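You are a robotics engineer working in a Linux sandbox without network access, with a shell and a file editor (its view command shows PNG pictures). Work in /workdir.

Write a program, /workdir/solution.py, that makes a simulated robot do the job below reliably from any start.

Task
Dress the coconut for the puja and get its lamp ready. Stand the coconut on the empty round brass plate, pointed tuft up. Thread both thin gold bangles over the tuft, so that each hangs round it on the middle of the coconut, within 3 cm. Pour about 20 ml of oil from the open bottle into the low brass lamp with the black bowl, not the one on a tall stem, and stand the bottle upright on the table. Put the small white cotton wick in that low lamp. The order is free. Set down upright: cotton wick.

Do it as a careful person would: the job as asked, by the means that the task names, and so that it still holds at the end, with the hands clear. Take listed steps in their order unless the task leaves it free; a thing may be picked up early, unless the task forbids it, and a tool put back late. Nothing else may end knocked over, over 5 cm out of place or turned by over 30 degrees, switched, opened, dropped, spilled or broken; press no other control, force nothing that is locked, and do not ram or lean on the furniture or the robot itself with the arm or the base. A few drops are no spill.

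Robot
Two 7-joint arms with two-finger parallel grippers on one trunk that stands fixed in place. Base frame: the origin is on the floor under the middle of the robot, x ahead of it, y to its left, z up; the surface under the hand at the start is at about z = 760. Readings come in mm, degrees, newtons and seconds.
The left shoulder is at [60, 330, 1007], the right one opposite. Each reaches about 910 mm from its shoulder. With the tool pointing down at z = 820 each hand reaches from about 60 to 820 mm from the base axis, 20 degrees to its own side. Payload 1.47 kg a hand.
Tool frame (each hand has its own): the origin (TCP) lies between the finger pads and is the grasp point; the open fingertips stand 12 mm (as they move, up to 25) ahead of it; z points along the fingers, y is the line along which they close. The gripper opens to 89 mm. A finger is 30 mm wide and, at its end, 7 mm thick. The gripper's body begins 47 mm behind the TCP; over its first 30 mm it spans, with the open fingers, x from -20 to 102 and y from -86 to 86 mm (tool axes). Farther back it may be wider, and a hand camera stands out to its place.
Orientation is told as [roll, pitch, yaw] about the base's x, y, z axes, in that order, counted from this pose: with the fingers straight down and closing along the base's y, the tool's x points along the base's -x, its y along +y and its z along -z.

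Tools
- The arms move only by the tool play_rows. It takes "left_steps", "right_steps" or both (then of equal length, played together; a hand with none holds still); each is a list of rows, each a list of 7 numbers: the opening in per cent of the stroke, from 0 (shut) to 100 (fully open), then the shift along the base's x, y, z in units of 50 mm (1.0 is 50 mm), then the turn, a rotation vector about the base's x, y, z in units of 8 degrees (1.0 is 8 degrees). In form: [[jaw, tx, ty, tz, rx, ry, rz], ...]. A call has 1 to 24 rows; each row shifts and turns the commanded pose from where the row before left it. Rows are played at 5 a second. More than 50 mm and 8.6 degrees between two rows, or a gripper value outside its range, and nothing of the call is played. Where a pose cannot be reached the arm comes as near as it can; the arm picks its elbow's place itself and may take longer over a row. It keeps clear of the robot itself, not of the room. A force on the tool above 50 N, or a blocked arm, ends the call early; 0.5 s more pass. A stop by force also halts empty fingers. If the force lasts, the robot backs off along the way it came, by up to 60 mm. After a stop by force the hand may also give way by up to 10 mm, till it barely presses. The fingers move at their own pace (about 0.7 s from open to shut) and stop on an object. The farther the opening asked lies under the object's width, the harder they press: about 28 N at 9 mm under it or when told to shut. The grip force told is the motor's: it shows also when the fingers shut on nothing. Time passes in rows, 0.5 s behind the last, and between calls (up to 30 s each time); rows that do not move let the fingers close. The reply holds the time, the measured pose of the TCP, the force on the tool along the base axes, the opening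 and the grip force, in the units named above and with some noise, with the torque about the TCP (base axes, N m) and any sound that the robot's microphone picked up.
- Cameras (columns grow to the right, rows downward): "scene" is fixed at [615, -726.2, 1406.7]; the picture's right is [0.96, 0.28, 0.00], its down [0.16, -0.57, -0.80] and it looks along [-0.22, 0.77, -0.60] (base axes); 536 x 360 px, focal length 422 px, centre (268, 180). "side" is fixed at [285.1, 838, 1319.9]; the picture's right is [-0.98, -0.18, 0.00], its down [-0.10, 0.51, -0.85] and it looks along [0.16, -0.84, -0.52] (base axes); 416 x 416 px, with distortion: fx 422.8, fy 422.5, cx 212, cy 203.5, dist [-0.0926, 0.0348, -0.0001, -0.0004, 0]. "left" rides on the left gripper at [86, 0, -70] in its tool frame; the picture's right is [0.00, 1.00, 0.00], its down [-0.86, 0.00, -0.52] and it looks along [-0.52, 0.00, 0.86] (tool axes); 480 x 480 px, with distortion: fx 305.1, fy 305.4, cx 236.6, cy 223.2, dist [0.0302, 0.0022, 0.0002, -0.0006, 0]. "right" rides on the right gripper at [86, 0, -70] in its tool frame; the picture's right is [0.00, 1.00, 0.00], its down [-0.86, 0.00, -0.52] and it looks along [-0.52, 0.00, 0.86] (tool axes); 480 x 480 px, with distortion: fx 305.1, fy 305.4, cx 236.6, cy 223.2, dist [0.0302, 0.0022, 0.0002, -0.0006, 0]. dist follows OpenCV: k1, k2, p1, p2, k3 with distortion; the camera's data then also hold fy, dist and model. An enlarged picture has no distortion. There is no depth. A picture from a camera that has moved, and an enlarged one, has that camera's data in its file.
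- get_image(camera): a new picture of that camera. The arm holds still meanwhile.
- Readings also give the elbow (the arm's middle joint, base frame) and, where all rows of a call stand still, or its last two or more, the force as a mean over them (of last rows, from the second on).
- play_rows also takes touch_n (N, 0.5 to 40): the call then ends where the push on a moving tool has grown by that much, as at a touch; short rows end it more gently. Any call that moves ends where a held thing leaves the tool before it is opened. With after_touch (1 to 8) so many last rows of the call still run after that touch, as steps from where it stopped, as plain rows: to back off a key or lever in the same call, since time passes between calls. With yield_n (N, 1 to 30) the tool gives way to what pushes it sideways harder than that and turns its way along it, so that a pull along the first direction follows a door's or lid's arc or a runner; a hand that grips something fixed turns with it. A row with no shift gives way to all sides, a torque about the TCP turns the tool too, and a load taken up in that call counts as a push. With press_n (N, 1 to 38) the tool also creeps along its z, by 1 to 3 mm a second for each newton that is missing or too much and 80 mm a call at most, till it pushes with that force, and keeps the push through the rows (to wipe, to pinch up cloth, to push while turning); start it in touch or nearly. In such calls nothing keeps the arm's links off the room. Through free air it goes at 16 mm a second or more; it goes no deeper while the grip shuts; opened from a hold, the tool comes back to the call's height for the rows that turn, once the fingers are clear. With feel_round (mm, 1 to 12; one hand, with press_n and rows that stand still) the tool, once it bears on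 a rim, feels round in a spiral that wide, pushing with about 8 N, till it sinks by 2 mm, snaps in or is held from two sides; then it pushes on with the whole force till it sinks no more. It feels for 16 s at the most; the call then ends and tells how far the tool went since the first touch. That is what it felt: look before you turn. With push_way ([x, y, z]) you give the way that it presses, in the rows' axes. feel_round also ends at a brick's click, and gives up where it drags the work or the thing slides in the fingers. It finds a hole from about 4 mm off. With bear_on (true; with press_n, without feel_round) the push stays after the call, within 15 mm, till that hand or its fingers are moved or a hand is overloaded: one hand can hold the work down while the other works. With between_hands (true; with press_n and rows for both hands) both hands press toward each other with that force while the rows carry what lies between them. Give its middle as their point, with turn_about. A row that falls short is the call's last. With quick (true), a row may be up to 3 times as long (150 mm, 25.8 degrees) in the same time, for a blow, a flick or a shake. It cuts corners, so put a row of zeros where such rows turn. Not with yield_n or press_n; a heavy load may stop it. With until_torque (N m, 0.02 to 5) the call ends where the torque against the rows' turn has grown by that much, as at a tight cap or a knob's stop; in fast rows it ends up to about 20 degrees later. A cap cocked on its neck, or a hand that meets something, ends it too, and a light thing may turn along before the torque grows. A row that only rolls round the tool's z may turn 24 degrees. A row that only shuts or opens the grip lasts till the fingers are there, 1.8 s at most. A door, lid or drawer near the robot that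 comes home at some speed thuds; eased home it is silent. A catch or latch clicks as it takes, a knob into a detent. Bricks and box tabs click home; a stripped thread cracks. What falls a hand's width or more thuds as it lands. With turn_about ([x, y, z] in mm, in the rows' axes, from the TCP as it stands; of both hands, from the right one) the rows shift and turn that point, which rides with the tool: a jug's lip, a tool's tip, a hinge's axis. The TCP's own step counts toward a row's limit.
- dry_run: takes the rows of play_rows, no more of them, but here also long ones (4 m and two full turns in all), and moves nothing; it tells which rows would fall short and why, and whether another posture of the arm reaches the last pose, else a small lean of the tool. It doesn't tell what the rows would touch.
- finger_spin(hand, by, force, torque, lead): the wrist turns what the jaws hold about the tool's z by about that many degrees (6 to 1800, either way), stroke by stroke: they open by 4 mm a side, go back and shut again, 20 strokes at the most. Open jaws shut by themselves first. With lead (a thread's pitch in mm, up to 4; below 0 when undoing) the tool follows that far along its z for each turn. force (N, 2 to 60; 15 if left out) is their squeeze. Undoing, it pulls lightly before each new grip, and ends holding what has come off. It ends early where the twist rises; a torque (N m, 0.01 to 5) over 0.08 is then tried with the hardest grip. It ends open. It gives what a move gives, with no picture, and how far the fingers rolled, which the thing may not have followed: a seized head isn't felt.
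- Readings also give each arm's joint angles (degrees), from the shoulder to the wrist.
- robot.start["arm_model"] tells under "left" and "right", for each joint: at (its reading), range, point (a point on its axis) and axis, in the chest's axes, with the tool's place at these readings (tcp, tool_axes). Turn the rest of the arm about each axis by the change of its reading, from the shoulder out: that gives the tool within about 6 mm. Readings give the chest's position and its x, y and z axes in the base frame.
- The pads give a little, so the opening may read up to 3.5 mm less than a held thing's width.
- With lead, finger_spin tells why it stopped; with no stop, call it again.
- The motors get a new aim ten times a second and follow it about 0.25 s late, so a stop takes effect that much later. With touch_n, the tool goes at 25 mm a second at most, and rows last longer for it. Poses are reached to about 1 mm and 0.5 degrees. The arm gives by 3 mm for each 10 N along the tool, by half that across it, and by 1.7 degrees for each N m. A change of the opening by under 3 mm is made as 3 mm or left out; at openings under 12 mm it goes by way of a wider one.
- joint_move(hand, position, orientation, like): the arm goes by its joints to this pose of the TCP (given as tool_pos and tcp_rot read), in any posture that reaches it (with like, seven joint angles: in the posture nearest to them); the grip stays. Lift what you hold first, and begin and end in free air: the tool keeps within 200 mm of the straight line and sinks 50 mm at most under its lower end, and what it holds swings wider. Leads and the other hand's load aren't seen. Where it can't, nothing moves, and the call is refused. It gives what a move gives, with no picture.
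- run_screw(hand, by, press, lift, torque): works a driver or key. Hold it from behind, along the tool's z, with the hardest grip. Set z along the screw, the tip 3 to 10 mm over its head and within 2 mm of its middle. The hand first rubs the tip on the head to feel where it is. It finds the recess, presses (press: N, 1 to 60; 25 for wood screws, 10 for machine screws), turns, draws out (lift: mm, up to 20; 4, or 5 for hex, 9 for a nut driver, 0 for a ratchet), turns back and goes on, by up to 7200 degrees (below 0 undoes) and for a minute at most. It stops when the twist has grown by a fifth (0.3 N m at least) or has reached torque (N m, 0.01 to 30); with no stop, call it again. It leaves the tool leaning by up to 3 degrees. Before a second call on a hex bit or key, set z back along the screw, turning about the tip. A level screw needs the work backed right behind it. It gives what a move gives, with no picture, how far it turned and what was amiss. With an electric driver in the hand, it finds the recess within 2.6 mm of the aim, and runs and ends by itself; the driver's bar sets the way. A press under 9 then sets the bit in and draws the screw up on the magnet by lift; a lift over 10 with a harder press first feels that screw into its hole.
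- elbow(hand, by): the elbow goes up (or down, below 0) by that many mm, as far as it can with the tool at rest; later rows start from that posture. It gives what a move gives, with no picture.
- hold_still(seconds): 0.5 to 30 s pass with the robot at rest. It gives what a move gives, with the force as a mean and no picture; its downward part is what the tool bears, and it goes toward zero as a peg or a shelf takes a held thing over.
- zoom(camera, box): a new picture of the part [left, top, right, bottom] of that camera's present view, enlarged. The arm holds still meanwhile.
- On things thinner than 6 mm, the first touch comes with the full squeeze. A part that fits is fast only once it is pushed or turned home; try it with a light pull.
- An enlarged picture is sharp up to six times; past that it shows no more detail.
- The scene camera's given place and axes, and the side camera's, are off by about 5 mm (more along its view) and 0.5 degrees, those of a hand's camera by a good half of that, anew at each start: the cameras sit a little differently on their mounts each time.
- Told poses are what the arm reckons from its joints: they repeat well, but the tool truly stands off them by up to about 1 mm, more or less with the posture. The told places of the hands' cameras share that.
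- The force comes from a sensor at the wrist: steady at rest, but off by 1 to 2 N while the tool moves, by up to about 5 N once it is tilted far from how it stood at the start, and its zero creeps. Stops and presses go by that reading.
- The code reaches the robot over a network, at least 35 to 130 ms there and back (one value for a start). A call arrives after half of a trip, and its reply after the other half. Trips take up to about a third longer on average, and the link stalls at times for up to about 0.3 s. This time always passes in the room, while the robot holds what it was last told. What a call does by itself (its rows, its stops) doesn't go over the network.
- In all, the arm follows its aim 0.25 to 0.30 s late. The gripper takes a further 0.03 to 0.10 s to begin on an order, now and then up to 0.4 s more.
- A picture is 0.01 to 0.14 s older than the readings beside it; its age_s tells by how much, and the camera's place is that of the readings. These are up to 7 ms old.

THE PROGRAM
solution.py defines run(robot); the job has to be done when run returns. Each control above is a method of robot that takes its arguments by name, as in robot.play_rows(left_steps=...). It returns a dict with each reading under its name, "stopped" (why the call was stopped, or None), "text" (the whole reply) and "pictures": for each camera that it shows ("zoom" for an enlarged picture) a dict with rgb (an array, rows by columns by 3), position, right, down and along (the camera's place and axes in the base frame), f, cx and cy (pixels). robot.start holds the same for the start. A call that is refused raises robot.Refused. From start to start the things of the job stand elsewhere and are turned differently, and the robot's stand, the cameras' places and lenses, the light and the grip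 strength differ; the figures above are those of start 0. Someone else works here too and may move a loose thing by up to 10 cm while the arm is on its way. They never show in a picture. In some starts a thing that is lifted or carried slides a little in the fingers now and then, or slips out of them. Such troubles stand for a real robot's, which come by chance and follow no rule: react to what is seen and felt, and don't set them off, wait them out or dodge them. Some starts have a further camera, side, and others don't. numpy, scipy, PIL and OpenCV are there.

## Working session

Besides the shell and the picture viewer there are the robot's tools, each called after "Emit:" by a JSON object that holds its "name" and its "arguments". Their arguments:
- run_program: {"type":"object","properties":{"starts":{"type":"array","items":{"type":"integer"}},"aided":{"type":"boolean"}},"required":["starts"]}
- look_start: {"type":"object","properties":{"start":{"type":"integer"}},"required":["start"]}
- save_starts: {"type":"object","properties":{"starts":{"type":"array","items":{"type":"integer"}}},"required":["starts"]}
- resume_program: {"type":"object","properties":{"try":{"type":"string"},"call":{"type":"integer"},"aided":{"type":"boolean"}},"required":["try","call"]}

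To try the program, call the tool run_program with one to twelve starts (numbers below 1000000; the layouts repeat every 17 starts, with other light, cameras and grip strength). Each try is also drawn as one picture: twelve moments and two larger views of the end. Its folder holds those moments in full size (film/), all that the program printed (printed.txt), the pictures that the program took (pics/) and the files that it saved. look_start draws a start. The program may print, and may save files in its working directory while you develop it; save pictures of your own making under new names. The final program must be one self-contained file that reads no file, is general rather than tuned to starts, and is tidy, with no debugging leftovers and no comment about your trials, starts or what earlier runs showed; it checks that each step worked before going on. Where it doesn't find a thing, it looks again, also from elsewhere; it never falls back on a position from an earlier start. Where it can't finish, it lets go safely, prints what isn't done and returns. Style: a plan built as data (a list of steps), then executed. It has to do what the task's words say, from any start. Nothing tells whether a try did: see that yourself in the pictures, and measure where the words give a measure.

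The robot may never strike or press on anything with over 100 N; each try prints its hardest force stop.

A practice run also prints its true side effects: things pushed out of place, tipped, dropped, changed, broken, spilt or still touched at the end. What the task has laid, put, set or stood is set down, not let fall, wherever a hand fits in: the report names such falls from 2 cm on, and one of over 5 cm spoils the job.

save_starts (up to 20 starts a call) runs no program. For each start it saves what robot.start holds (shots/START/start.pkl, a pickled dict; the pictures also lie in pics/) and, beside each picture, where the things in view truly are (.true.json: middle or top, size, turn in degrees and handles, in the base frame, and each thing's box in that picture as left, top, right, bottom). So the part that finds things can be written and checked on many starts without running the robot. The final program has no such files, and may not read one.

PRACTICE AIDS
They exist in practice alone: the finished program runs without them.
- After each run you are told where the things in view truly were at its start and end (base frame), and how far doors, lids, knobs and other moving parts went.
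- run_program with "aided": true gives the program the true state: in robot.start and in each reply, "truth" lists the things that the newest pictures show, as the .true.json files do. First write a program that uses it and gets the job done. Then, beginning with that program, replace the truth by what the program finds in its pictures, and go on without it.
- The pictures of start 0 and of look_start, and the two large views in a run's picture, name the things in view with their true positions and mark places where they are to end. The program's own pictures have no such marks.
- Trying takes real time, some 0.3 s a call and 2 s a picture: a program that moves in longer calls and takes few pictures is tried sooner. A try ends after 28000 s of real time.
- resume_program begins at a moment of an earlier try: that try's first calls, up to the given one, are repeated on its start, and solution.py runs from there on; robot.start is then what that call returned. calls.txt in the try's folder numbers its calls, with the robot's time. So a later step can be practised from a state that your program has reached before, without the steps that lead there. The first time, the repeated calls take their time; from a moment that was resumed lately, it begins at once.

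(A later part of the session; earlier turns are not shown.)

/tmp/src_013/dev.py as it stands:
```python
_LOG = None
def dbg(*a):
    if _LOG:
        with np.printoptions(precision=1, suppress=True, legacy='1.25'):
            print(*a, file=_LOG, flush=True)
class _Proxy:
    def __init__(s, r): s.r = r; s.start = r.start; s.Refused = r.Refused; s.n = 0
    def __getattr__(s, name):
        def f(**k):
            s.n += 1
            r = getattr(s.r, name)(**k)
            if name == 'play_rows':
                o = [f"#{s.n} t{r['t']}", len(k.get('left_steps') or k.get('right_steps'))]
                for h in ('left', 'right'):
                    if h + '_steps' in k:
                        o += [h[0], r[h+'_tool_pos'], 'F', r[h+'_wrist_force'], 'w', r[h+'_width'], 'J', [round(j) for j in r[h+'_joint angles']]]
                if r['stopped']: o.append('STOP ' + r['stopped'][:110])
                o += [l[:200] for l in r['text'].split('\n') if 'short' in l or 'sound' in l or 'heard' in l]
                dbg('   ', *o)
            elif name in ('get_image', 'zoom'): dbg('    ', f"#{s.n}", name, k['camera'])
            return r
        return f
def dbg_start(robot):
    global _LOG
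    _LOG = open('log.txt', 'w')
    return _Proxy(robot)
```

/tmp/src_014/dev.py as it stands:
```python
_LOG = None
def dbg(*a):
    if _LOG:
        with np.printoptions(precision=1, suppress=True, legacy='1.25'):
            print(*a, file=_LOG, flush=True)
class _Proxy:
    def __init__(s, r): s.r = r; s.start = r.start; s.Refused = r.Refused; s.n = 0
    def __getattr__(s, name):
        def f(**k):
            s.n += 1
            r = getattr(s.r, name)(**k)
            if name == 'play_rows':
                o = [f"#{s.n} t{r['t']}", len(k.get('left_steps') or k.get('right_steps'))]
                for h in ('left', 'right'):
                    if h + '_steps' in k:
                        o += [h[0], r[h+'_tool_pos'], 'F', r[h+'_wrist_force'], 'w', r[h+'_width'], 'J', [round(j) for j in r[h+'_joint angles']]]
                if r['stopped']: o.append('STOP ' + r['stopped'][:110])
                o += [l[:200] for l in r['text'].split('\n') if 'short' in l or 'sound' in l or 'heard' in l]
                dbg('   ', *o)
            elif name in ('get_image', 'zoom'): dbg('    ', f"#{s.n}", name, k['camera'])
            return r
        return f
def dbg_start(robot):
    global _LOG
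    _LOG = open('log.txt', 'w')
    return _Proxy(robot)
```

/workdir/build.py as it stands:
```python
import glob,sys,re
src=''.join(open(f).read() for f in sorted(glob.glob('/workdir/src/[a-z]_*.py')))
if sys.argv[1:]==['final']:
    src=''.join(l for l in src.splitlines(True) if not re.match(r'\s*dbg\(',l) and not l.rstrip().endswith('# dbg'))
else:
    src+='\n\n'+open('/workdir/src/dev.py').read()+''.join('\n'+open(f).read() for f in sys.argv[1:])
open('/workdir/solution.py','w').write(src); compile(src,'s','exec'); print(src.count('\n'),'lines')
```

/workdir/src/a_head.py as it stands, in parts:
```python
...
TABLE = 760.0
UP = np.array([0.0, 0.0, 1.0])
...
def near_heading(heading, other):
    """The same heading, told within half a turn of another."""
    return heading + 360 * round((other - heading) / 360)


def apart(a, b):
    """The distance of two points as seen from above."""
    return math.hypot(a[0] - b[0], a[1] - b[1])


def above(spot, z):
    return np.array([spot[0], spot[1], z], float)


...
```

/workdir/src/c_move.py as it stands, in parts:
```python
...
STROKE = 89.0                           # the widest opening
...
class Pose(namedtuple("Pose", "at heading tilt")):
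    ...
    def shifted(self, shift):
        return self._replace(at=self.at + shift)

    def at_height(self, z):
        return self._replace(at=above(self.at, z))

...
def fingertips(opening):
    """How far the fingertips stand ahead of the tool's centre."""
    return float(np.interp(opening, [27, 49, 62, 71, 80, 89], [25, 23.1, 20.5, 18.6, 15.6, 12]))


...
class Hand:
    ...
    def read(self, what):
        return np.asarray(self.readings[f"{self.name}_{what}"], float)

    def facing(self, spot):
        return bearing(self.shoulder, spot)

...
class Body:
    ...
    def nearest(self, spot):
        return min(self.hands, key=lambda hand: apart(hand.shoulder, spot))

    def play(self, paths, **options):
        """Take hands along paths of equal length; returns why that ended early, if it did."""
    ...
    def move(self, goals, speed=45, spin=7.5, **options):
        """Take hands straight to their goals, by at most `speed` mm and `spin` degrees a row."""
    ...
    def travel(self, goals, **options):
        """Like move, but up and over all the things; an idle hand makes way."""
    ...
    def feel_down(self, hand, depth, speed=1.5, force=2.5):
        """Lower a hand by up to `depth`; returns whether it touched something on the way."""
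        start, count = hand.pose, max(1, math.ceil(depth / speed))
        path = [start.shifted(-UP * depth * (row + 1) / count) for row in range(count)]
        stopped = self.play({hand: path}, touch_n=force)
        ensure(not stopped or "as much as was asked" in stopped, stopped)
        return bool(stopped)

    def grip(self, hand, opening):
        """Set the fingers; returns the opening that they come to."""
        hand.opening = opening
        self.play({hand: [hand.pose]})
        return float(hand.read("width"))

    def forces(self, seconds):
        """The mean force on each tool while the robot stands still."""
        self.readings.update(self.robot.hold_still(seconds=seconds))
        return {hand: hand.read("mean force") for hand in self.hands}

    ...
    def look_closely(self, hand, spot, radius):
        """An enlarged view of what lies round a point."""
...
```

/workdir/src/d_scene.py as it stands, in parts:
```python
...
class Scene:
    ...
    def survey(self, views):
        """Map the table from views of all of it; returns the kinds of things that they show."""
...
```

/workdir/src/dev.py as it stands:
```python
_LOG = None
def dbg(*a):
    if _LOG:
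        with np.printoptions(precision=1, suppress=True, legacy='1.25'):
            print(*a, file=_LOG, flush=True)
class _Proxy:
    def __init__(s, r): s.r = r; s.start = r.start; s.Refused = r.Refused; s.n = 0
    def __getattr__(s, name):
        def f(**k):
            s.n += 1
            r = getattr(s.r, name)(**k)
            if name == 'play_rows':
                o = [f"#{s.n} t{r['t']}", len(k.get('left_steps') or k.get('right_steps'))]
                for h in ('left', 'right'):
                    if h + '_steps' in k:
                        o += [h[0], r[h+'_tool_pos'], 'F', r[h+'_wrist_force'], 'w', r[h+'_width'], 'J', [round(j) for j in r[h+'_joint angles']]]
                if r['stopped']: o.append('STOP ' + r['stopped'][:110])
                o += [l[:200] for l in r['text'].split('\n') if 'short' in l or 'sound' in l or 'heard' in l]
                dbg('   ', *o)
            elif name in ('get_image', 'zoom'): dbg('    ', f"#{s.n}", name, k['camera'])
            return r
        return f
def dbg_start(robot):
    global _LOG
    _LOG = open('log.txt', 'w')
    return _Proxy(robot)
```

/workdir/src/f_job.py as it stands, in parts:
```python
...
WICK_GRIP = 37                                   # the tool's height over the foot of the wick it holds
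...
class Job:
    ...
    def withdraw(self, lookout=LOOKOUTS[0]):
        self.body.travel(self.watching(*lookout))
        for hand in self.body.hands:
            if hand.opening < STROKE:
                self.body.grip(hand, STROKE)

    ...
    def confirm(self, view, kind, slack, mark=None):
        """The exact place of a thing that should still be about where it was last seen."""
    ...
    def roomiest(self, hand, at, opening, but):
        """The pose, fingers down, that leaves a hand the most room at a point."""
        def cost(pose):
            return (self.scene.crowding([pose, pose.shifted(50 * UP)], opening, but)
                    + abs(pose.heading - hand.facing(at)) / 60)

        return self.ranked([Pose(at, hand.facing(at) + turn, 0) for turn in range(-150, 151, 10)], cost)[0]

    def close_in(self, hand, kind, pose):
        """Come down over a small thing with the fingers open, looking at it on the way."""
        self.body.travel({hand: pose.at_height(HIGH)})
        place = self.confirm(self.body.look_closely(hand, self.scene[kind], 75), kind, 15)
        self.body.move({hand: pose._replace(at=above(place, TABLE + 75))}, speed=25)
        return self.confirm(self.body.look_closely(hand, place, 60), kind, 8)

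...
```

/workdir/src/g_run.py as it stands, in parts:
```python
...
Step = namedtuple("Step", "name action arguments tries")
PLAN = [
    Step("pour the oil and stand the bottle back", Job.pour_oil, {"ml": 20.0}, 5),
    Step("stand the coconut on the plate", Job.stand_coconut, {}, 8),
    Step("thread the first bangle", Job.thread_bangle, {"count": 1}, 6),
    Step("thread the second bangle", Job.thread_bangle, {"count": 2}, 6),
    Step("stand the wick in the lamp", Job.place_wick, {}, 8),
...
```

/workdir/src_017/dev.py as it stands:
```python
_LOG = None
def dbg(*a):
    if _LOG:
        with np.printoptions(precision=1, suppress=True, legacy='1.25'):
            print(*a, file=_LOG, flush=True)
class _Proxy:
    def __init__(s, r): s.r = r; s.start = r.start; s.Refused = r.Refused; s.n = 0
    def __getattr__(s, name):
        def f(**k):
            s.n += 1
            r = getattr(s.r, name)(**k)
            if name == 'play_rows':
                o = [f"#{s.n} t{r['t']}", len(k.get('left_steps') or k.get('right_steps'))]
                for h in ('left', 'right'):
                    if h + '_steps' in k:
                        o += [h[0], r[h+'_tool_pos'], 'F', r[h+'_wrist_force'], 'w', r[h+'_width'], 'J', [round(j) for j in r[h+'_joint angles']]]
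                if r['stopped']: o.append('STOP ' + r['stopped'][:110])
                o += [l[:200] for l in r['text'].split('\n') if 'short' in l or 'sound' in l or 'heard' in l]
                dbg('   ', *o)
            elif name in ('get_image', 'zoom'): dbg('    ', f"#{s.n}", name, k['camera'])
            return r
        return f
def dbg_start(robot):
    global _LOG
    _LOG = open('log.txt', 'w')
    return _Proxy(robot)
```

```bash
cd /workdir; for s in 114 118 120 121 123; do echo == $s; grep -B5 "left the tool" runs/030_start$s/log.txt | grep -v SETBACK | grep -E "^ +#|table|--" | sed -E 's/ J \[[^]]*\]//g' | cut -c1-170; done
```

```text
== 114
    #176 t215.6 4 l [364.4, 246.3, 790.7] F [0.0, -0.1, -0.6] w 68.5
    #177 t216.5 1 l [363.5, 245.6, 793.6] F [-0.1, -0.1, -0.2] w 68.5
    #178 t219.2 10 l [519.9, 144.2, 793.2] F [-0.3, 0.1, -0.4] w 68.5
    #179 t221.5 8 l [519.4, 144.5, 953.3] F [0.0, -0.2, -0.4] w 68.5
    #180 t223.5 6 l [499.7, 2.1, 952.5] F [0.2, 0.1, 0.1] w 0.0 STOP stopped in row 5 (left hand): the held thing left the tool; the commanded pose is now the measured on
    #181 t225.2 1 l [499.8, 2.2, 952.4] F [-0.2, 0.0, -0.2] w 89.0
--
    #199 t251.8 4 r [369.0, -262.6, 789.9] F [-0.2, 0.3, -0.3] w 67.2
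    #200 t252.9 2 r [369.0, -262.2, 803.1] F [0.0, 0.3, -0.2] w 67.2
    #201 t255.9 12 r [380.8, -129.5, 802.8] F [0.2, 0.2, -0.1] w 67.2
    #202 t258.0 7 r [380.4, -130.1, 953.9] F [-0.2, 0.3, -0.2] w 67.2
    #203 t259.8 6 r [489.6, -22.5, 954.0] F [-0.2, 0.2, -0.1] w 0.0 STOP stopped in row 6 (right hand): the held thing left the tool; the commanded pose is now the measur
== 118
    #190 t210.8 1 l [440.0, 226.4, 779.4] F [-1.3, 0.5, 3.9] w 68.5
    #191 t212.3 4 l [439.3, 226.1, 789.9] F [0.2, -0.3, -0.2] w 68.5
    #192 t213.1 1 l [439.6, 226.0, 793.4] F [0.1, -0.2, -0.3] w 68.5
    #193 t215.5 9 l [570.5, 145.8, 792.4] F [0.2, -0.2, -0.1] w 68.5
    #194 t217.2 8 l [570.3, 144.8, 910.9] F [0.1, -0.2, 0.3] w 0.0 STOP stopped in row 6 (left hand): the held thing left the tool; the commanded pose is now the measured
    #195 t218.1 1 l [570.3, 145.1, 910.8] F [0.1, -0.2, 0.0] w 88.8
--
table [559.6 131.5 772.6]
    #209 t237.6 1 l [558.7, 131.2, 776.4] F [-0.1, -0.3, -0.1] w 88.8
    #210 t238.6 1 l [559.4, 131.5, 776.5] F [-0.1, -0.1, 0.5] w 78.1
    #211 t239.5 1 l [559.4, 131.3, 777.7] F [0.0, -0.1, 0.0] w 78.1
    #212 t241.1 1 l [560.2, 131.4, 780.6] F [-0.6, -0.4, 5.2] w 66.4
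    #213 t242.1 8 l [558.3, 130.5, 810.5] F [0.2, -0.2, -0.1] w 0.0 STOP stopped in row 3 (left hand): the held thing left the tool; the commanded pose is now the measure
    #214 t243.5 1 l [558.4, 130.8, 810.7] F [0.0, -0.3, 0.0] w 88.8
--
    #303 t375.0 8 r [417.0, 86.7, 796.1] F [0.0, 0.1, -0.1] w 31.7
    #304 t376.1 1 r [417.9, 86.8, 797.2] F [-0.1, -0.1, 0.2] w 2.4
    #305 t377.5 4 r [417.8, 86.8, 809.2] F [-0.1, -0.1, -0.2] w 2.4
    #306 t379.2 8 r [417.0, 86.7, 892.2] F [-0.4, 0.1, -0.2] w 0.0 STOP stopped in row 7 (right hand): the held thing left the tool; the commanded pose is now the measure
    #307 t380.1 1 r [417.2, 86.5, 892.1] F [-0.3, 0.0, 0.0] w 20.0
    #308 t381.9 6 r [416.8, 86.9, 922.1] F [-0.2, -0.2, -0.3] w 20.0
== 120
    #196 t219.6 1 r [485.8, -136.3, 775.9] F [-0.2, 0.0, -0.1] w 88.8
    #197 t220.7 1 r [485.9, -136.3, 776.3] F [-0.3, 0.4, 0.2] w 78.0
    #198 t221.5 1 r [485.5, -136.5, 777.1] F [-0.3, 0.3, -0.1] w 78.0
    #199 t223.1 1 r [486.6, -136.7, 779.5] F [0.3, -0.9, 3.9] w 67.2
    #200 t225.3 8 r [486.2, -136.1, 954.0] F [-0.3, 0.3, -0.3] w 67.2
    #201 t226.8 7 r [502.8, -89.9, 953.1] F [-0.6, 0.3, 0.1] w 0.0 STOP stopped in row 3 (right hand): the held thing left the tool; the commanded pose is now the measure
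    #202 t228.2 1 r [502.7, -90.0, 952.9] F [-0.5, 0.2, -0.1] w 88.8
--
    #250 t294.6 4 r [519.2, -190.7, 789.8] F [-0.5, -0.1, -0.2] w 68.0
    #251 t295.4 1 r [519.1, -190.6, 792.8] F [-0.3, -0.1, -0.3] w 68.0
    #252 t297.0 5 r [515.4, -144.3, 792.5] F [-0.4, -0.1, 0.0] w 68.0
    #253 t299.3 8 r [514.9, -144.8, 953.8] F [-0.4, 0.0, -0.1] w 68.0
    #254 t301.1 7 r [543.5, 11.9, 953.3] F [-0.6, 0.2, 0.1] w 0.0 STOP stopped in row 6 (right hand): the held thing left the tool; the commanded pose is now the measured
    #255 t302.6 1 r [543.4, 11.8, 953.3] F [-0.5, -0.2, 0.0] w 88.8
--
    #284 t356.6 1 r [538.1, -114.8, 777.2] F [-0.3, -0.2, 0.1] w 78.0
    #285 t358.4 1 r [538.6, -114.6, 779.3] F [-2.2, -0.6, 4.5] w 68.4
    #286 t359.9 4 r [538.1, -114.3, 790.1] F [-0.4, -0.2, -0.3] w 68.4
    #287 t360.7 1 r [538.1, -114.2, 792.6] F [-0.2, -0.2, -0.3] w 68.4
    #288 t363.7 22 r [530.7, -135.4, 792.5] F [-0.3, -0.1, 0.0] w 14.8 STOP stopped in row 13 (right hand): the held thing left the tool; the commanded pose is now the me
    #289 t365.1 1 r [530.6, -135.4, 792.6] F [-0.2, -0.1, -0.1] w 88.8
== 121
table [ 433.5 -136.4  772.6]
    #192 t209.4 1 r [433.3, -136.6, 776.2] F [-0.2, 0.1, -0.4] w 88.5
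    #193 t210.4 1 r [433.4, -136.7, 776.5] F [-0.5, -0.8, 0.7] w 77.7
    #194 t211.2 1 r [433.2, -136.7, 777.1] F [-0.5, -0.1, -0.4] w 77.7
    #195 t213.0 1 r [433.8, -136.9, 779.3] F [-2.0, -1.4, 6.2] w 68.2
    #196 t214.5 8 r [433.2, -136.1, 848.9] F [-0.6, 0.3, -0.8] w 0.0 STOP stopped in row 4 (right hand): the held thing left the tool; the commanded pose is now the measu
    #197 t215.9 1 r [433.2, -136.4, 848.7] F [0.1, 0.0, -0.5] w 88.9
--
    #211 t237.0 1 r [434.9, -129.8, 776.0] F [-0.3, -0.1, -0.5] w 88.9
    #212 t238.1 1 r [435.0, -129.9, 776.5] F [-0.8, -0.7, 0.8] w 78.0
    #213 t238.9 1 r [434.7, -129.8, 777.7] F [-0.6, -0.1, -0.5] w 77.7
    #214 t240.6 1 r [435.1, -129.7, 779.9] F [-2.6, -0.4, 5.2] w 66.5
    #215 t242.8 8 r [434.6, -130.0, 953.5] F [-0.7, 0.1, -0.8] w 66.5
    #216 t244.8 9 r [522.9, 6.3, 953.5] F [-0.4, 0.4, 0.1] w 0.0 STOP stopped in row 7 (right hand): the held thing left the tool; the commanded pose is now the measured 
    #217 t245.7 1 r [522.5, 6.6, 953.5] F [-0.7, 0.1, 0.0] w 86.1 heard: thud
--
    #235 t271.4 4 l [512.1, 396.2, 789.8] F [-0.2, 0.4, -0.1] w 67.2
    #236 t272.2 1 l [511.8, 396.0, 792.8] F [0.0, 0.0, -0.5] w 67.2
    #237 t274.4 8 l [555.4, 259.3, 792.2] F [-0.3, 0.0, 0.2] w 67.2
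    #238 t276.6 8 l [554.6, 259.9, 953.7] F [-0.1, 0.0, -0.5] w 67.2
    #239 t278.2 8 l [547.2, 125.9, 952.2] F [0.1, 0.2, -0.1] w 0.0 STOP stopped in row 5 (left hand): the held thing left the tool; the commanded pose is now the measured
    #240 t279.5 1 l [547.1, 125.8, 952.1] F [-0.1, 0.0, 0.0] w 88.9
--
    #332 t447.5 1 l [454.1, 121.6, 777.4] F [0.1, 0.3, 0.3] w 77.7
    #333 t449.1 1 l [454.4, 121.0, 779.1] F [-1.3, 0.3, 4.6] w 67.9
    #334 t450.5 4 l [453.6, 121.7, 789.2] F [0.3, 0.0, -0.2] w 67.9
    #335 t451.5 2 l [453.9, 121.5, 812.8] F [-0.2, 0.1, 0.0] w 67.9
    #336 t454.0 24 l [447.3, 124.9, 812.5] F [-0.1, 0.2, 0.0] w 16.8 STOP stopped in row 10 (left hand): the held thing left the tool; the commanded pose is now the measu
    #337 t455.4 1 l [447.4, 124.7, 812.9] F [-0.4, 0.0, 0.0] w 88.9
--
    #354 t485.5 1 l [450.8, 126.2, 777.1] F [-0.5, 0.0, -0.3] w 77.7
    #355 t487.1 1 l [451.2, 126.1, 779.3] F [0.5, -0.5, 3.3] w 67.2
    #356 t488.5 4 l [450.7, 126.6, 789.3] F [-0.4, 0.3, -0.4] w 67.2
    #357 t489.5 2 l [451.0, 126.9, 812.7] F [0.0, 0.0, -0.2] w 67.2
    #358 t492.8 24 l [439.6, 130.9, 812.1] F [-0.2, 0.5, -0.1] w 5.2 STOP stopped in row 14 (left hand): the held thing left the tool; the commanded pose is now the measu
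    #359 t494.2 1 l [439.8, 131.0, 812.4] F [0.1, 0.1, 0.1] w 88.9
--
    #381 t536.1 9 l [419.6, 140.3, 812.3] F [0.3, 0.2, -0.5] w 67.5
    #382 t538.1 7 l [419.5, 139.5, 953.8] F [-0.1, 0.2, -0.4] w 67.5
    #383 t539.9 6 l [541.0, 33.1, 953.6] F [-0.2, 0.0, -0.5] w 67.5
     #384 get_image left
    #385 t541.5 4 l [540.8, 33.3, 913.9] F [0.0, 0.2, 0.0] w 36.4 STOP stopped in row 4 (left hand): the held thing left the tool; the commanded pose is now the measured 
== 123
    #194 t213.0 3 r [460.1, -124.4, 793.0] F [0.1, 0.0, 0.0] w 68.4
    #195 t215.2 8 r [460.2, -124.6, 953.1] F [0.2, 0.2, 0.3] w 68.4
    #196 t217.4 7 r [544.8, 31.6, 952.6] F [0.2, -0.3, 0.0] w 68.4
     #197 get_image right
    #198 t219.5 4 r [545.3, 31.2, 913.1] F [0.2, -1.0, 2.5] w 38.0 STOP stopped in row 4 (right hand): the held thing left the tool; the commanded pose is now the measure
--
    #266 t325.6 8 r [447.7, -108.1, 795.8] F [-0.1, 0.0, 0.1] w 31.6
    #267 t326.9 1 r [447.8, -108.0, 795.9] F [0.0, -0.2, 0.3] w 2.3
    #268 t328.3 4 r [447.6, -108.0, 807.4] F [0.3, -0.1, -0.1] w 2.3
    #269 t329.8 5 r [447.6, -108.7, 861.5] F [0.5, 0.1, 0.2] w 0.0 STOP stopped in row 5 (right hand): the held thing left the tool; the commanded pose is now the measure
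    #270 t331.1 1 r [447.6, -108.5, 861.5] F [0.4, -0.1, 0.2] w 20.0
    #271 t333.0 6 r [447.2, -108.4, 891.6] F [0.2, -0.1, 0.2] w 20.0
```

```bash
cd /workdir; for s in 112 113 114 115 116 117 118 119 120 121 122 123; do echo == $s; grep -E "^in hand|^wick down|^seat|^poured" runs/030_start$s/log.txt | sed -E 's/array//g; s/ +/ /g' | tr '\n' ';' | cut -c1-520; echo; done
```

```text
== 112
in hand [(0.82, ([-1., -1., 2.]))];in hand [(0.9, ([-0.5, 0. , 0. ]))];in hand [(0.92, ([-1., -1., 2.]))];in hand [(0.92, ([ 0. , -0.5, 0. ]))];in hand [(0.91, ([-0.5, -0.5, 0. ]))];poured 0.0 82;poured 22.39840772541319 89.53166524981677;seat [543.8 -18.6 891.2];seat [543. -17.9 894.9];wick down [409.9 145.6 796.4] [410. 145. 797.];wick down [ 558.8 -346.9 817.5] [ 559. -346.5 819. ];

== 113
in hand [(0.94, ([-2.5, -4. , 4. ]))];in hand [(0.95, ([-2.5, -4. , 4. ]))];in hand [(0.97, ([-2.5, -4. , 4. ]))];in hand [(0.94, ([-2.5, -4. , 4. ]))];in hand [(0.88, ([-2.5, -4.5, 4. ]))];poured 0.0 82;poured 21.72573493141688 90.48939169853345;seat [592.3 29.6 892.4];seat [595.2 31.9 894.3];wick down [460.1 85.2 796.5] [460. 85. 797.];wick down [ 564.5 -144. 817.4] [ 564. -145. 819.];

== 114
in hand [(0.92, ([-0.5, 2. , 0. ]))];in hand [(0.91, ([-0.5, 2. , 0. ]))];in hand [(0.93, ([-0.5, 2. , 0. ]))];in hand [(0.93, ([-0.5, 2. , 0. ]))];in hand [(0.86, ([-0.5, 1.5, 0. ]))];poured 0.0 82;poured 17.826578547257956 87.26837740074832;seat [495.4 -17.6 891.7];seat [495.1 -17. 895.1];wick down [363.9 174.8 795. ] [365. 175. 797.];wick down [ 540.7 -216.5 818.9] [ 540.5 -215.5 819. ];

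== 115
in hand [(0.91, ([-1.5, -2. , 8. ]))];in hand [(0.9, ([-1.5, -2. , 8. ]))];in hand [(0.94, ([-1.5, -2. , 8. ]))];in hand [(0.9, ([-1.5, -2. , 8. ]))];in hand [(0.8, ([-0.5, -1.5, 6. ]))];poured 0.0 82;poured 18.377777444861263 89.92706822095839;seat [549.9 -13.3 890.7];seat [545.5 -17.5 895.3];wick down [409.3 144.9 796.3] [410. 145. 797.];wick down [ 564.5 -192.4 818.5] [ 564.5 -194. 819. ];

== 116
in hand [(0.91, ([1. , 3.5, 0. ]))];in hand [(0.92, ([1. , 3.5, 0. ]))];in hand [(0.95, ([1. , 3.5, 0. ]))];in hand [(0.91, ([1. , 3.5, 0. ]))];in hand [(0.87, ([1., 3., 0.]))];poured 0.0 82;poured 21.72573493141688 90.13517057483426;seat [481.6 -12.5 893.4];seat [487.4 -5.6 895.1];wick down [364.8 174.3 796.3] [365. 175. 797.];wick down [ 532.8 -242.1 818.7] [ 533.5 -241.5 819. ];

== 117
in hand [(0.92, ([ 0., -1., 4.]))];in hand [(0.93, ([ 0., -1., 4.]))];in hand [(0.94, ([ 0., -1., 4.]))];in hand [(0.93, ([ 0., -1., 4.]))];in hand [(0.87, ([ 0. , -1.5, 4. ]))];poured 0.0 82;poured 20.582573035274493 90.37285905302424;wick down [374.7 154.7 796.4] [375. 155. 797.];wick down [ 397.9 -234.4 816.7] [ 398. -235.5 819. ];

== 118
in hand [(0.92, ([ 2., 5., -8.]))];in hand [(0.95, ([ 2.5, 5. , -20. ]))];in hand [(0.96, ([ 2.5, 5. , -20. ]))];in hand [(0.89, ([ 1.5, 3.5, -20. ]))];in hand [(0.87, ([ 1.5, 3.5, -20. ]))];poured 0.0 82;poured 20.582573035274493 88.83136931200556;seat [549.4 -19.8 891.7];seat [545.3 -19. 894.9];wick down [424.6 86. 795. ] [425. 85. 797.];wick down [ 640.4 -319.7 818.2] [ 640.5 -319.5 819. ];

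== 119
in hand [(0.9, ([-1.5, -1. , 2. ]))];in hand [(0.88, ([-1., 0., 0.]))];in hand [(0.91, ([-0.5, 0. , 0. ]))];in hand [(0.91, ([-0.5, 0. , 0. ]))];in hand [(0.85, ([-0.5, -0.5, 0. ]))];poured 0.0 82;poured 21.1337719328778 88.6404584074728;seat [548.9 -19.7 890.8];seat [551.3 -23.1 895. ];wick down [429.8 80.8 797.1] [430. 80. 797.];wick down [ 591. -199.6 819.1] [ 591.5 -199.5 819. ];

== 120
in hand [(0.94, ([-0.5, 1.5, -2. ]))];in hand [(0.88, ([-0.5, 1.5, -2. ]))];in hand [(0.94, ([-0.5, 1.5, -2. ]))];in hand [(0.93, ([-0.5, 1.5, -2. ]))];in hand [(0.85, ([-0.5, 1.5, -2. ]))];poured 0.0 82;poured 22.39840772541319 91.24084038735492;seat [549.3 22.6 893.2];seat [546.1 26.5 895. ];wick down [430.5 129.4 797. ] [430. 130. 797.];wick down [ 640.4 -261.5 818.5] [ 641.5 -261.5 819. ];

== 121
in hand [(0.93, ([-2., 2., 0.]))];in hand [(0.94, ([-2., 2., 0.]))];in hand [(0.96, ([-2., 2., 0.]))];in hand [(0.9, ([-2., 2., 0.]))];in hand [(0.85, ([-1.5, 3. , -2. ]))];poured 0.0 82;poured 20.582573035274493 89.73591787036055;wick down [419.1 134.5 795.4] [420. 135. 797.];wick down [ 425.3 -295.7 818. ] [ 425.5 -295. 819. ];

== 122
in hand [(0.91, ([1. , 0.5, 0. ]))];in hand [(0.87, ([1. , 0.5, 0. ]))];in hand [(0.94, ([1. , 0.5, 0. ]))];in hand [(0.89, ([ 2., 1., -2.]))];in hand [(0.9, ([ 2., 1., -2.]))];poured 0.0 82;poured 20.031374137671186 86.83121568300704;seat [487.4 4.5 893.8];seat [486.4 3.8 895.6];wick down [415.1 143.7 796.7] [415. 145. 797.];wick down [ 447.4 -350.1 817.6] [ 447.5 -349. 819. ];

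== 123
in hand [(0.92, ([-2. , -1.5, 0. ]))];in hand [(0.93, ([-2., -1., 0.]))];in hand [(0.93, ([-2., -1., 0.]))];in hand [(0.93, ([-2., -1., 0.]))];in hand [(0.91, ([-2. , -1.5, 0. ]))];poured 0.0 82;poured 21.1337719328778 89.47705830876141;seat [545.1 27.7 894.9];wick down [ 450.2 -110.4 795.9] [ 450. -110. 797.];wick down [ 555.3 -292.3 818.8] [ 555.5 -292.5 819. ];
```

```bash
cd /workdir; for d in runs/01[2347]_start* runs/030_start*; do n=$(grep -E "^ +#.*left the tool" $d/log.txt | wc -l); [ $n -gt 0 ] && { echo "== $d"; grep -B1 -E "^ +#.*left the tool" $d/log.txt | grep -E "^ +#" | sed -E 's/ J \[[^]]*\]//g; s/STOP stopped in (row [0-9]+).*/\1/; s/F \[[^]]*\]//' | paste - - | cut -c1-170; }; done 2>/dev/null | head -90
```

```text
== runs/012_start8
    #153 t208.7 1 l [371.8, 254.8, 779.9]  w 77.9	    #154 t210.8 1 l [373.5, 253.7, 785.7]  w 22.8 row 1
    #222 t331.6 23 r [522.0, 183.7, 964.4]  w 68.4 right hand out of reach, approached as far as the arm can: row 21 (row 21: the arm is stretched; short by 12.0 mm and 0
== runs/013_start19
    #333 t435.0 8 r [409.2, 101.3, 864.3]  w 2.4	    #334 t438.5 21 r [418.7, -224.1, 864.2]  w 0.0 row 16
== runs/013_start20
    #396 t522.3 2 l [493.0, 323.0, 811.1]  w 3.6	    #397 t523.2 10 l [485.5, 305.7, 811.4]  w 0.0 row 3
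    #432 t586.5 8 r [411.8, -122.8, 863.7]  w 2.3	    #433 t588.5 12 r [435.8, -273.5, 862.8]  w 0.0 row 8
== runs/013_start21
    #286 t365.2 9 r [414.5, -156.6, 965.0]  w 68.4	    #287 t366.8 11 l [372.8, 387.2, 1142.4]  w 88.4 r [452.0, -102.6, 966.4] F [-0.1, 0.5, -0.2] w 0.0 row 5
== runs/013_start24
    #345 t432.3 9 r [429.3, 128.4, 868.6]  w 0.0 row 8	
== runs/013_start25
    #380 t460.4 2 l [521.3, 377.2, 812.4]  w 2.3	    #381 t463.0 14 l [421.4, 241.2, 812.0]  w 0.0 row 9
== runs/014_start33
    #358 t619.3 8 r [540.0, -15.8, 919.2]  w 68.5	    #359 t623.6 24 r [539.9, -14.5, 900.0]  w 53.2 row 16
== runs/014_start45
    #357 t617.5 10 l [446.7, 241.3, 965.0]  w 68.0	    #358 t620.2 12 l [586.0, 43.6, 968.8]  w 0.0 r [373.8, -347.7, 1143.1] F [0.9, 0.3, 0.4] w 88.3 row 11
== runs/017_start104
    #182 t199.6 1 r [430.2, -139.6, 779.3]  w 68.4	    #183 t201.7 10 r [429.4, -139.3, 913.3]  w 0.0 row 7
    #231 t271.8 10 l [526.7, 222.3, 964.7]  w 68.4	    #232 t273.4 9 l [531.4, 160.0, 966.2]  w 0.0 r [373.3, -328.4, 1142.7] F [-0.5, -1.2, -0.1] w 88.4 row 4
== runs/017_start110
    #185 t209.6 6 r [431.4, -142.4, 964.7]  w 68.4	    #186 t210.9 9 l [373.0, 388.3, 1142.7]  w 88.8 r [452.9, -83.6, 965.4] F [-0.2, -0.2, -0.2] w 0.0 row 4
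== runs/030_start114
    #179 t221.5 8 l [519.4, 144.5, 953.3]  w 68.5	    #180 t223.5 6 l [499.7, 2.1, 952.5]  w 0.0 row 5
    #202 t258.0 7 r [380.4, -130.1, 953.9]  w 67.2	    #203 t259.8 6 r [489.6, -22.5, 954.0]  w 0.0 row 6
== runs/030_start117
    #197 t232.8 4 r [497.6, 36.4, 922.6]  w 28.5 row 3	    #226 t272.0 4 l [497.1, 36.4, 952.2]  w 0.0 row 1
== runs/030_start118
    #193 t215.5 9 l [570.5, 145.8, 792.4]  w 68.5	    #194 t217.2 8 l [570.3, 144.8, 910.9]  w 0.0 row 6
    #212 t241.1 1 l [560.2, 131.4, 780.6]  w 66.4	    #213 t242.1 8 l [558.3, 130.5, 810.5]  w 0.0 row 3
    #305 t377.5 4 r [417.8, 86.8, 809.2]  w 2.4	    #306 t379.2 8 r [417.0, 86.7, 892.2]  w 0.0 row 7
== runs/030_start120
    #200 t225.3 8 r [486.2, -136.1, 954.0]  w 67.2	    #201 t226.8 7 r [502.8, -89.9, 953.1]  w 0.0 row 3
    #253 t299.3 8 r [514.9, -144.8, 953.8]  w 68.0	    #254 t301.1 7 r [543.5, 11.9, 953.3]  w 0.0 row 6
    #287 t360.7 1 r [538.1, -114.2, 792.6]  w 68.4	    #288 t363.7 22 r [530.7, -135.4, 792.5]  w 14.8 row 13
== runs/030_start121
    #195 t213.0 1 r [433.8, -136.9, 779.3]  w 68.2	    #196 t214.5 8 r [433.2, -136.1, 848.9]  w 0.0 row 4
    #215 t242.8 8 r [434.6, -130.0, 953.5]  w 66.5	    #216 t244.8 9 r [522.9, 6.3, 953.5]  w 0.0 row 7
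    #238 t276.6 8 l [554.6, 259.9, 953.7]  w 67.2	    #239 t278.2 8 l [547.2, 125.9, 952.2]  w 0.0 row 5
    #335 t451.5 2 l [453.9, 121.5, 812.8]  w 67.9	    #336 t454.0 24 l [447.3, 124.9, 812.5]  w 16.8 row 10
    #357 t489.5 2 l [451.0, 126.9, 812.7]  w 67.2	    #358 t492.8 24 l [439.6, 130.9, 812.1]  w 5.2 row 14
    #385 t541.5 4 l [540.8, 33.3, 913.9]  w 36.4 row 4	
== runs/030_start123
    #198 t219.5 4 r [545.3, 31.2, 913.1]  w 38.0 row 4	    #268 t328.3 4 r [447.6, -108.0, 807.4]  w 2.3
    #269 t329.8 5 r [447.6, -108.7, 861.5]  w 0.0 row 5	
```

```bash
cd /workdir; sed -n 186,200p runs/030_start121/calls.txt | cut -c1-260; ls runs/030_start121; ls runs/030_start121/pics | sed -n 60,80p; diff <(sed -n '/def take_bangle/,/def hang_bangle/p' src_017/f_job.py) <(sed -n '/def take_bangle/,/def hang_bangle/p' src/f_job.py); sed -n '/def hang_bangle/,/def thread_bangle/p' src_017/f_job.py; cat hooks/drop.py
```

```text
186 201.1 s play_rows
187 201.2 s zoom
188 203.7 s play_rows
189 203.8 s zoom
190 205.5 s play_rows
191 208.6 s play_rows
192 209.4 s play_rows
193 210.4 s play_rows
194 211.2 s play_rows
195 213.0 s play_rows
196 214.5 s play_rows
197 215.9 s play_rows
198 217.9 s play_rows
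199 220.6 s play_rows
200 221.4 s play_rows
calls.txt
film
film.png
log.txt
pics
printed.txt
solution.py
063_zoom.png
065_zoom.json
065_zoom.png
067_zoom.json
067_zoom.png
070_zoom.json
070_zoom.png
072_zoom.json
072_zoom.png
074_zoom.json
074_zoom.png
076_zoom.json
076_zoom.png
078_zoom.json
078_zoom.png
080_zoom.json
080_zoom.png
083_zoom.json
083_zoom.png
085_zoom.json
085_zoom.png
    def hang_bangle(self, hand, coconut):
        """Bring the held bangle over the tuft and lower it to a touch; if that fails, lay it back."""
        body, pick = self.body, hand.pose

        def held():
            return 62 < hand.read("width") < 72

        ensure(held(), "the fingers did not close on the bangle")
        ring = fingertips(hand.read("width"))
        over = min((Pose.placing(ring * UP, above(coconut, HIGH - 15), hand.facing(coconut), tilt) for tilt in (0, 8, 16)),
                   key=lambda pose: strain(hand, pose) + 2 * pose.tilt)
        beside = above(coconut, pick.at[2]) + min(190, apart(coconut, pick.at)) * way(bearing(coconut, pick.at))
        try:
            if apart(beside, pick.at) > 30:
                self.carry_low(hand, Pose(beside, over.heading, 0), "bangle")
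            body.travel({hand: over}, speed=35)
            self.confirm(body.look(hand), "coconut", 22, MARKS["coconut"]._replace(least=0.2))
            ensure(held(), "the bangle slipped from the fingers")
            body.move({hand: hand.pose.at_height(TABLE + PLATE_FLOOR + BANGLE_SEAT + ring + 22)}, speed=10, touch_n=4)
            ensure(body.feel_down(hand, 36, force=2), "the bangle did not meet the coconut")
            dbg('seat', hand.pose.at)
        except Setback:
            if held():
                body.travel({hand: pick.shifted(25 * UP)})
                body.feel_down(hand, 28)
            if apart(hand.pose.at, over.at) > 10:   # one that slips right over the tuft may well hang there
                raise

    def thread_bangle(self, count):
def _truth(job, tag):
    job.withdraw()
    for cam in ('left', 'right'):
        r = job.body.robot.get_image(camera=cam)
        t = r.get('truth')
        try:
            t = t['things'] if isinstance(t, dict) else t
            dbg('TRUTH', tag, cam, [(x['name'][-6:], x['centre'], x['tilt']) for x in t if any(k in x['name'] for k in ('bangle', 'coconut', 'flower plate'))])
        except Exception as e:
            dbg('TRUTH?', e, str(t)[:600])
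def _drop(job, d, turn):
    job.survey("coconut", "plate")
    if all(apart(b, job.scene["plate"]) < 122 for b in job.scene.things["bangle"]):
        job.clear_plate()
        _truth(job, 'cleared')
        job.survey("coconut", "bangle")
    hand = job.body.nearest(job.scene["bangle"])
    c = job.scene["coconut"]; b = job.scene["bangle"]
    try:
        job.take_bangle(hand)
        ensure(62 < hand.read("width") < 72, 'not held')
        job.body.travel({hand: Pose(above(c + d * way(bearing(c, b) + hand.side * turn), HIGH), hand.facing(c), 0)}, speed=35)
    finally:
        job.body.grip(hand, STROKE)
    job.withdraw()
    _truth(job, f'dropped {d} {turn}')
PLAN[:] = PLAN[1:3] + [Step('drop', _drop, {'d': d, 'turn': t}, 4) for d, t in ((105, -20), (108, 20), (104, 0))] + PLAN[3:4] + PLAN[5:]
```

```bash
cd /workdir; cat > hooks/hold.py <<'EOF'
def _ring(job, hand, tag):
    r = job.body.robot.get_image(camera=hand.name)
    t = r.get('truth'); t = t['things'] if isinstance(t, dict) else t
    p = np.array(r[hand.name + '_tool_pos'])
    b = sorted([x for x in t if 'bangle' in x['name']], key=lambda x: apart(x['centre'], p))
    dbg('RING', tag, 't', r['t'], 'w', r[hand.name + '_width'], 'g', r[hand.name + '_grasp_force'], [(np.array(x['centre']) - p, x['tilt']) for x in b[:1]])
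def _hold(job, opening):
    job.survey("bangle")
    body = job.body
    hand = body.nearest(job.scene["bangle"])
    dbg('TRIAL', opening, hand.name)
    try:
        pose = job.roomiest(hand, above(job.scene["bangle"], TABLE + fingertips(STROKE)), STROKE, ["bangle"])
        bangle = job.close_in(hand, "bangle", pose)
        body.move({hand: pose._replace(at=above(bangle, pose.at[2] + 16))}, speed=15)
        body.feel_down(hand, 24)
        for rise, o in ((4, 78), (1.5, opening)):
            body.play({hand: [hand.pose.shifted(rise * UP)]})
            body.grip(hand, o)
        pick = hand.pose
        _ring(job, hand, 'gripped')
        body.move({hand: pick.shifted(14 * UP)}, speed=6)
        up = hand.pose
        _ring(job, hand, 'lifted')
        body.forces(5.0)
        _ring(job, hand, 'waited')
        s = -np.sign(near_heading(up.heading - hand.facing(up.at), 0) + 0.01)
        body.move({hand: up._replace(heading=up.heading + 100 * s)}, speed=30)
        _ring(job, hand, 'turned')
        body.move({hand: up}, speed=30)
        _ring(job, hand, 'turned back')
        for _ in range(2):
            body.move({hand: up.shifted(60 * UP)}, speed=35)
            body.move({hand: up}, speed=35)
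        _ring(job, hand, 'up down')
        body.move({hand: pick.shifted(3 * UP)}, speed=6)
    except Setback as e:
        dbg('LOST', body.readings['t'], e)
    finally:
        body.grip(hand, STROKE)
PLAN[:] = [Step('hold', _hold, {'opening': o}, 2) for o in (0, 65, 0, 65)]
EOF
python3 build.py hooks/hold.py
```

```text
1288 lines
```

Emit:
{"name": "resume_program", "arguments": {"try": "030_start121", "call": 185, "aided": true}}

```text
start 121: the program crashed; ended at 219 s after 15 calls; force stops 0; side effects: none; picture: runs/031_start121/film.png
truly, at the start (base frame, mm): coconut middle [580.0, 200.0, 838.0], turned -90.0 degrees; brass flower plate middle [545.0, 30.0, 769.0], turned -90.0 degrees; gold bangle middle [512.0, 398.0, 762.0], turned 97.0 degrees; gold bangle middle [433.0, -141.0, 762.0], turned -35.0 degrees; lamp oil bottle middle [569.0, -323.0, 834.0], turned -61.0 degrees; low brass lamp middle [421.0, -304.0, 781.0], turned 2.0 degrees; puja table top [770.0, 50.0, 760.0], turned -90.0 degrees; cotton wick middle [397.0, 415.0, 774.0], turned -178.0 degrees; kubera lamp top [421.0, -298.0, 782.0], turned 2.0 degrees
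truly, at the end (base frame, mm): coconut middle [543.0, 32.0, 842.0], turned -86.0 degrees; brass flower plate middle [545.0, 30.0, 769.0], turned -90.0 degrees; gold bangle middle [512.0, 398.0, 762.0], turned 97.0 degrees; gold bangle middle [432.0, -139.0, 762.0], turned -35.0 degrees; lamp oil bottle middle [570.0, -324.0, 834.0], turned -66.0 degrees; low brass lamp middle [421.0, -304.0, 781.0], turned 2.0 degrees; puja table top [770.0, 50.0, 760.0], turned -90.0 degrees; cotton wick middle [397.0, 415.0, 774.0], turned -178.0 degrees; kubera lamp top [421.0, -298.0, 782.0], turned 2.0 degrees; oil bottle cap middle [650.0, -370.0, 767.0], turned -90.0 degrees; rubber key tag middle [761.0, 47.0, 783.0], turned to -0.0 degrees (shut 0.0, open 100.0); large split ring middle [776.0, 32.0, 769.0], turned to -0.0 degrees (shut 0.0, open 110.0); dimple key middle [783.0, 68.0, 768.0], turned -5.0 degrees; brass lever key middle [800.0, 29.0, 773.0], turned 72.0 degrees; medallion middle [811.0, 19.0, 769.0], turned to 0.0 degrees (shut 0.0, open 100.0); copper puja dish middle [800.0, 50.0, 778.0], turned -90.0 degrees
truly, parts that move: locker door turns from 0 (shut) to 120 (open) degrees: 0 at the start, 0 to 0 on the way, 0 at the end; rubber key tag turns from 0 (shut) to 100 (open) degrees: -0 at the start, -0 to -0 on the way, -0 at the end; medallion turns from 0 (shut) to 100 (open) degrees: 0 at the start, 0 to 0 on the way, 0 at the end; large split ring turns from 0 (shut) to 110 (open) degrees: -0 at the start, -0 to -0 on the way, -0 at the end
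Traceback (most recent call last):
  File "solution.py", line 1217, in run
    undone = [step.name for step in PLAN if not execute(robot, job, step)]
                                                ~~~~~~~^^^^^^^^^^^^^^^^^^
  File "solution.py", line 1205, in execute
    step.action(job, **step.arguments)
    ~~~~~~~~~~~^^^^^^^^^^^^^^^^^^^^^^^
  File "solution.py", line 1268, in _hold
    _ring(job, hand, 'gripped')
    ~~~~~^^^^^^^^^^^^^^^^^^^^^^
  File "solution.py", line 1251, in _ring
    p = np.array(r[hand.name + '_tool_pos'])
                 ~^^^^^^^^^^^^^^^^^^^^^^^^^
KeyError: 'right_tool_pos'
```

```bash
cd /workdir; sed -i "s/p = np.array(r\[hand.name + '_tool_pos'\])/p = hand.read('tool_pos')/; s/'t', r\['t'\], 'w', r\[hand.name + '_width'\], 'g', r\[hand.name + '_grasp_force'\]/'t', job.body.readings['t'], 'w', hand.read('width'), 'g', hand.read('grasp_force')/" hooks/hold.py; python3 build.py hooks/hold.py
```

```text
1288 lines
```

Emit:
{"name": "resume_program", "arguments": {"try": "030_start121", "call": 185, "aided": true}}

```text
start 121: the program ran to its end; ended at 365 s after 110 calls; force stops 0; side effects: none; picture: runs/032_start121/film.png
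truly, at the start (base frame, mm): coconut middle [580.0, 200.0, 838.0], turned -90.0 degrees; brass flower plate middle [545.0, 30.0, 769.0], turned -90.0 degrees; gold bangle middle [512.0, 398.0, 762.0], turned 97.0 degrees; gold bangle middle [433.0, -141.0, 762.0], turned -35.0 degrees; lamp oil bottle middle [569.0, -323.0, 834.0], turned -61.0 degrees; low brass lamp middle [421.0, -304.0, 781.0], turned 2.0 degrees; puja table top [770.0, 50.0, 760.0], turned -90.0 degrees; cotton wick middle [397.0, 415.0, 774.0], turned -178.0 degrees; kubera lamp top [421.0, -298.0, 782.0], turned 2.0 degrees
truly, at the end (base frame, mm): coconut middle [543.0, 32.0, 842.0], turned -86.0 degrees; brass flower plate middle [545.0, 30.0, 769.0], turned -90.0 degrees; gold bangle middle [512.0, 398.0, 762.0], turned 97.0 degrees; gold bangle middle [432.0, -137.0, 762.0], turned 12.0 degrees; lamp oil bottle middle [570.0, -324.0, 834.0], turned -66.0 degrees; low brass lamp middle [421.0, -304.0, 781.0], turned 2.0 degrees; puja table top [770.0, 50.0, 760.0], turned -90.0 degrees; cotton wick middle [397.0, 415.0, 774.0], turned -178.0 degrees; kubera lamp top [421.0, -298.0, 782.0], turned 2.0 degrees; oil bottle cap middle [650.0, -370.0, 767.0], turned -90.0 degrees; rubber key tag middle [761.0, 47.0, 783.0], turned to -0.0 degrees (shut 0.0, open 100.0); large split ring middle [776.0, 32.0, 769.0], turned to -0.0 degrees (shut 0.0, open 110.0); dimple key middle [783.0, 68.0, 768.0], turned -5.0 degrees; brass lever key middle [800.0, 29.0, 773.0], turned 72.0 degrees; medallion middle [811.0, 19.0, 769.0], turned to 0.0 degrees (shut 0.0, open 100.0); copper puja dish middle [800.0, 50.0, 778.0], turned -90.0 degrees
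truly, parts that move: rubber key tag turns from 0 (shut) to 100 (open) degrees: -0 at the start, -0 to -0 on the way, -0 at the end; large split ring turns from 0 (shut) to 110 (open) degrees: -0 at the start, -0 to -0 on the way, -0 at the end; medallion turns from 0 (shut) to 100 (open) degrees: 0 at the start, 0 to 0 on the way, 0 at the end
All steps are done.
```

```bash
cd /workdir; grep -E "^(RING|TRIAL|LOST|SETB)" runs/032_start121/log.txt | cut -c1-170
```

```text
TRIAL 0 right
RING gripped t 217.6 w 68.2 g 28.4 [(array([ -2.8,  -1.2, -17.3]), 0)]
RING lifted t 219.1 w 68.2 g 27.6 [(array([ -3.2,  -1.2, -17. ]), 0)]
RING waited t 224.7 w 68.2 g 27.7 [(array([ -3.2,  -1.2, -16.9]), 0)]
RING turned t 229.6 w 68.2 g 28.1 [(array([  1.6,  -1.8, -17.1]), 0)]
RING turned back t 234.5 w 68.2 g 27.5 [(array([ -2.9,  -0.5, -17.2]), 0)]
RING up down t 239.4 w 68.2 g 27.4 [(array([ -2.7,  -1.4, -16.9]), 0)]
TRIAL 65 right
RING gripped t 261.8 w 68.2 g 13.5 [(array([ -3.7,  -0.9, -17.4]), 0)]
RING lifted t 263.3 w 68.2 g 13.3 [(array([ -3.8,  -1.2, -17.4]), 1)]
RING waited t 269.0 w 68.2 g 13.5 [(array([ -3.7,  -1.3, -17.3]), 1)]
RING turned t 273.9 w 68.2 g 13.4 [(array([  1.9,  -2.3, -17.4]), 0)]
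RING turned back t 278.8 w 68.2 g 12.9 [(array([ -3. ,  -1.6, -16.7]), 1)]
RING up down t 283.7 w 68.2 g 13.0 [(array([ -3.3,  -0.8, -17.1]), 1)]
TRIAL 0 right
RING gripped t 306.6 w 68.2 g 28.0 [(array([ -3.1,  -1.3, -17.3]), 0)]
RING lifted t 308.1 w 68.2 g 27.6 [(array([ -2.6,  -1.2, -16.8]), 0)]
RING waited t 313.7 w 68.2 g 27.9 [(array([ -2.7,  -1.2, -17.8]), 0)]
LOST 317.1 stopped in row 13 (right hand): the held thing left the tool; the commanded pose is now the measured one
TRIAL 65 right
RING gripped t 340.6 w 66.5 g 8.3 [(array([ -2.1,  -1.4, -17.7]), 0)]
RING lifted t 342.1 w 66.5 g 5.2 [(array([ -2.9,  -0.9, -18.1]), 0)]
RING waited t 347.7 w 66.5 g 6.6 [(array([ -2.9,  -0.9, -17.9]), 0)]
RING turned t 352.6 w 66.5 g 5.8 [(array([  1.9,  -1.7, -18. ]), 0)]
RING turned back t 357.5 w 66.5 g 5.0 [(array([ -3.2,  -1.5, -18. ]), 0)]
RING up down t 362.4 w 66.5 g 6.0 [(array([ -2.2,  -0.9, -17.6]), 0)]
```

```bash
cd /workdir; cat > hooks/hold.py <<'EOF'
def _rel(job, hand, name):
    r = job.body.robot.get_image(camera=hand.name)
    t = r.get('truth'); t = t['things'] if isinstance(t, dict) else t
    p = hand.read('tool_pos')
    b = sorted([x for x in t if name in x['name']], key=lambda x: apart(x['centre'], p))
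    return [(np.array(x['centre']) - p, x['tilt']) for x in b[:1]]
def _exercise(job, hand, pick, st):
    body = job.body
    st[0] = 'lift'; body.move({hand: pick.shifted(18 * UP)}, speed=6)
    up = hand.pose
    s = -np.sign(near_heading(up.heading - hand.facing(up.at), 0) + 0.01)
    st[0] = 'turn'; body.move({hand: up._replace(heading=up.heading + 100 * s)}, speed=30)
    body.move({hand: up}, speed=30)
    st[0] = 'updown'
    for _ in range(2):
        body.move({hand: up.shifted(45 * UP)}, speed=35)
        body.move({hand: up}, speed=35)
    st[0] = 'wait'; body.forces(6.0)
    st[0] = 'down'; body.move({hand: pick.shifted(8 * UP)}, speed=6)
def _hold(job, opening):
    body = job.body
    if job.setbacks or not job.scene.things['bangle']: job.survey("bangle")
    hand = body.nearest(job.scene["bangle"]); st = ['grip']
    pose = job.roomiest(hand, above(job.scene["bangle"], TABLE + fingertips(STROKE)), STROKE, ["bangle"])
    body.travel({hand: pose.at_height(TABLE + 75)}) if apart(hand.pose.at, pose.at) > 40 else body.move({hand: pose.at_height(TABLE + 75)})
    bangle = job.confirm(body.look_closely(hand, job.scene['bangle'], 70), 'bangle', 25)
    try:
        body.move({hand: pose._replace(at=above(bangle, pose.at[2] + 8))}, speed=15)
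        body.feel_down(hand, 16)
        for rise, o in ((4, 78), (1.5, opening)):
            body.play({hand: [hand.pose.shifted(rise * UP)]})
            body.grip(hand, o)
        pick = hand.pose; t0 = body.readings['t']; w, g = hand.read('width'), hand.read('grasp_force')
        try:
            _exercise(job, hand, pick, st)
            dbg('RES ok  ', opening, hand.name, w, g, _rel(job, hand, 'bangle'))
            body.move({hand: pick.shifted(3 * UP)}, speed=6)
        except Setback as e:
            dbg('RES LOST', opening, hand.name, w, g, st[0], round(body.readings['t'] - t0, 1), str(e)[:50])
    finally:
        body.grip(hand, STROKE)
def _wick(job):
    body = job.body; job.survey('wick'); hand = body.nearest(job.scene['wick']); st = ['']
    body.grip(hand, 32)
    pick = job.roomiest(hand, job.scene["wick"] + WICK_GRIP * UP, 32, ["wick"])
    pick = pick._replace(at=job.close_in(hand, "wick", pick) + WICK_GRIP * UP)
    body.move({hand: pick}, speed=8, touch_n=4); body.grip(hand, 0)
    try:
        for _ in range(3):
            _exercise(job, hand, pick, st)
            dbg('RES wick', _rel(job, hand, 'wick'))
        body.feel_down(hand, 12, speed=1, force=1.5)
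    except Setback as e:
        dbg('RES WICK LOST', st[0], str(e)[:50])
    body.grip(hand, 20); job.withdraw()
PLAN[:] = [Step('hold', _hold, {'opening': o}, 2) for o in (0, 64) * 5] + [Step('wick', _wick, {}, 1)]
EOF
python3 build.py hooks/hold.py
```

```text
1303 lines
```

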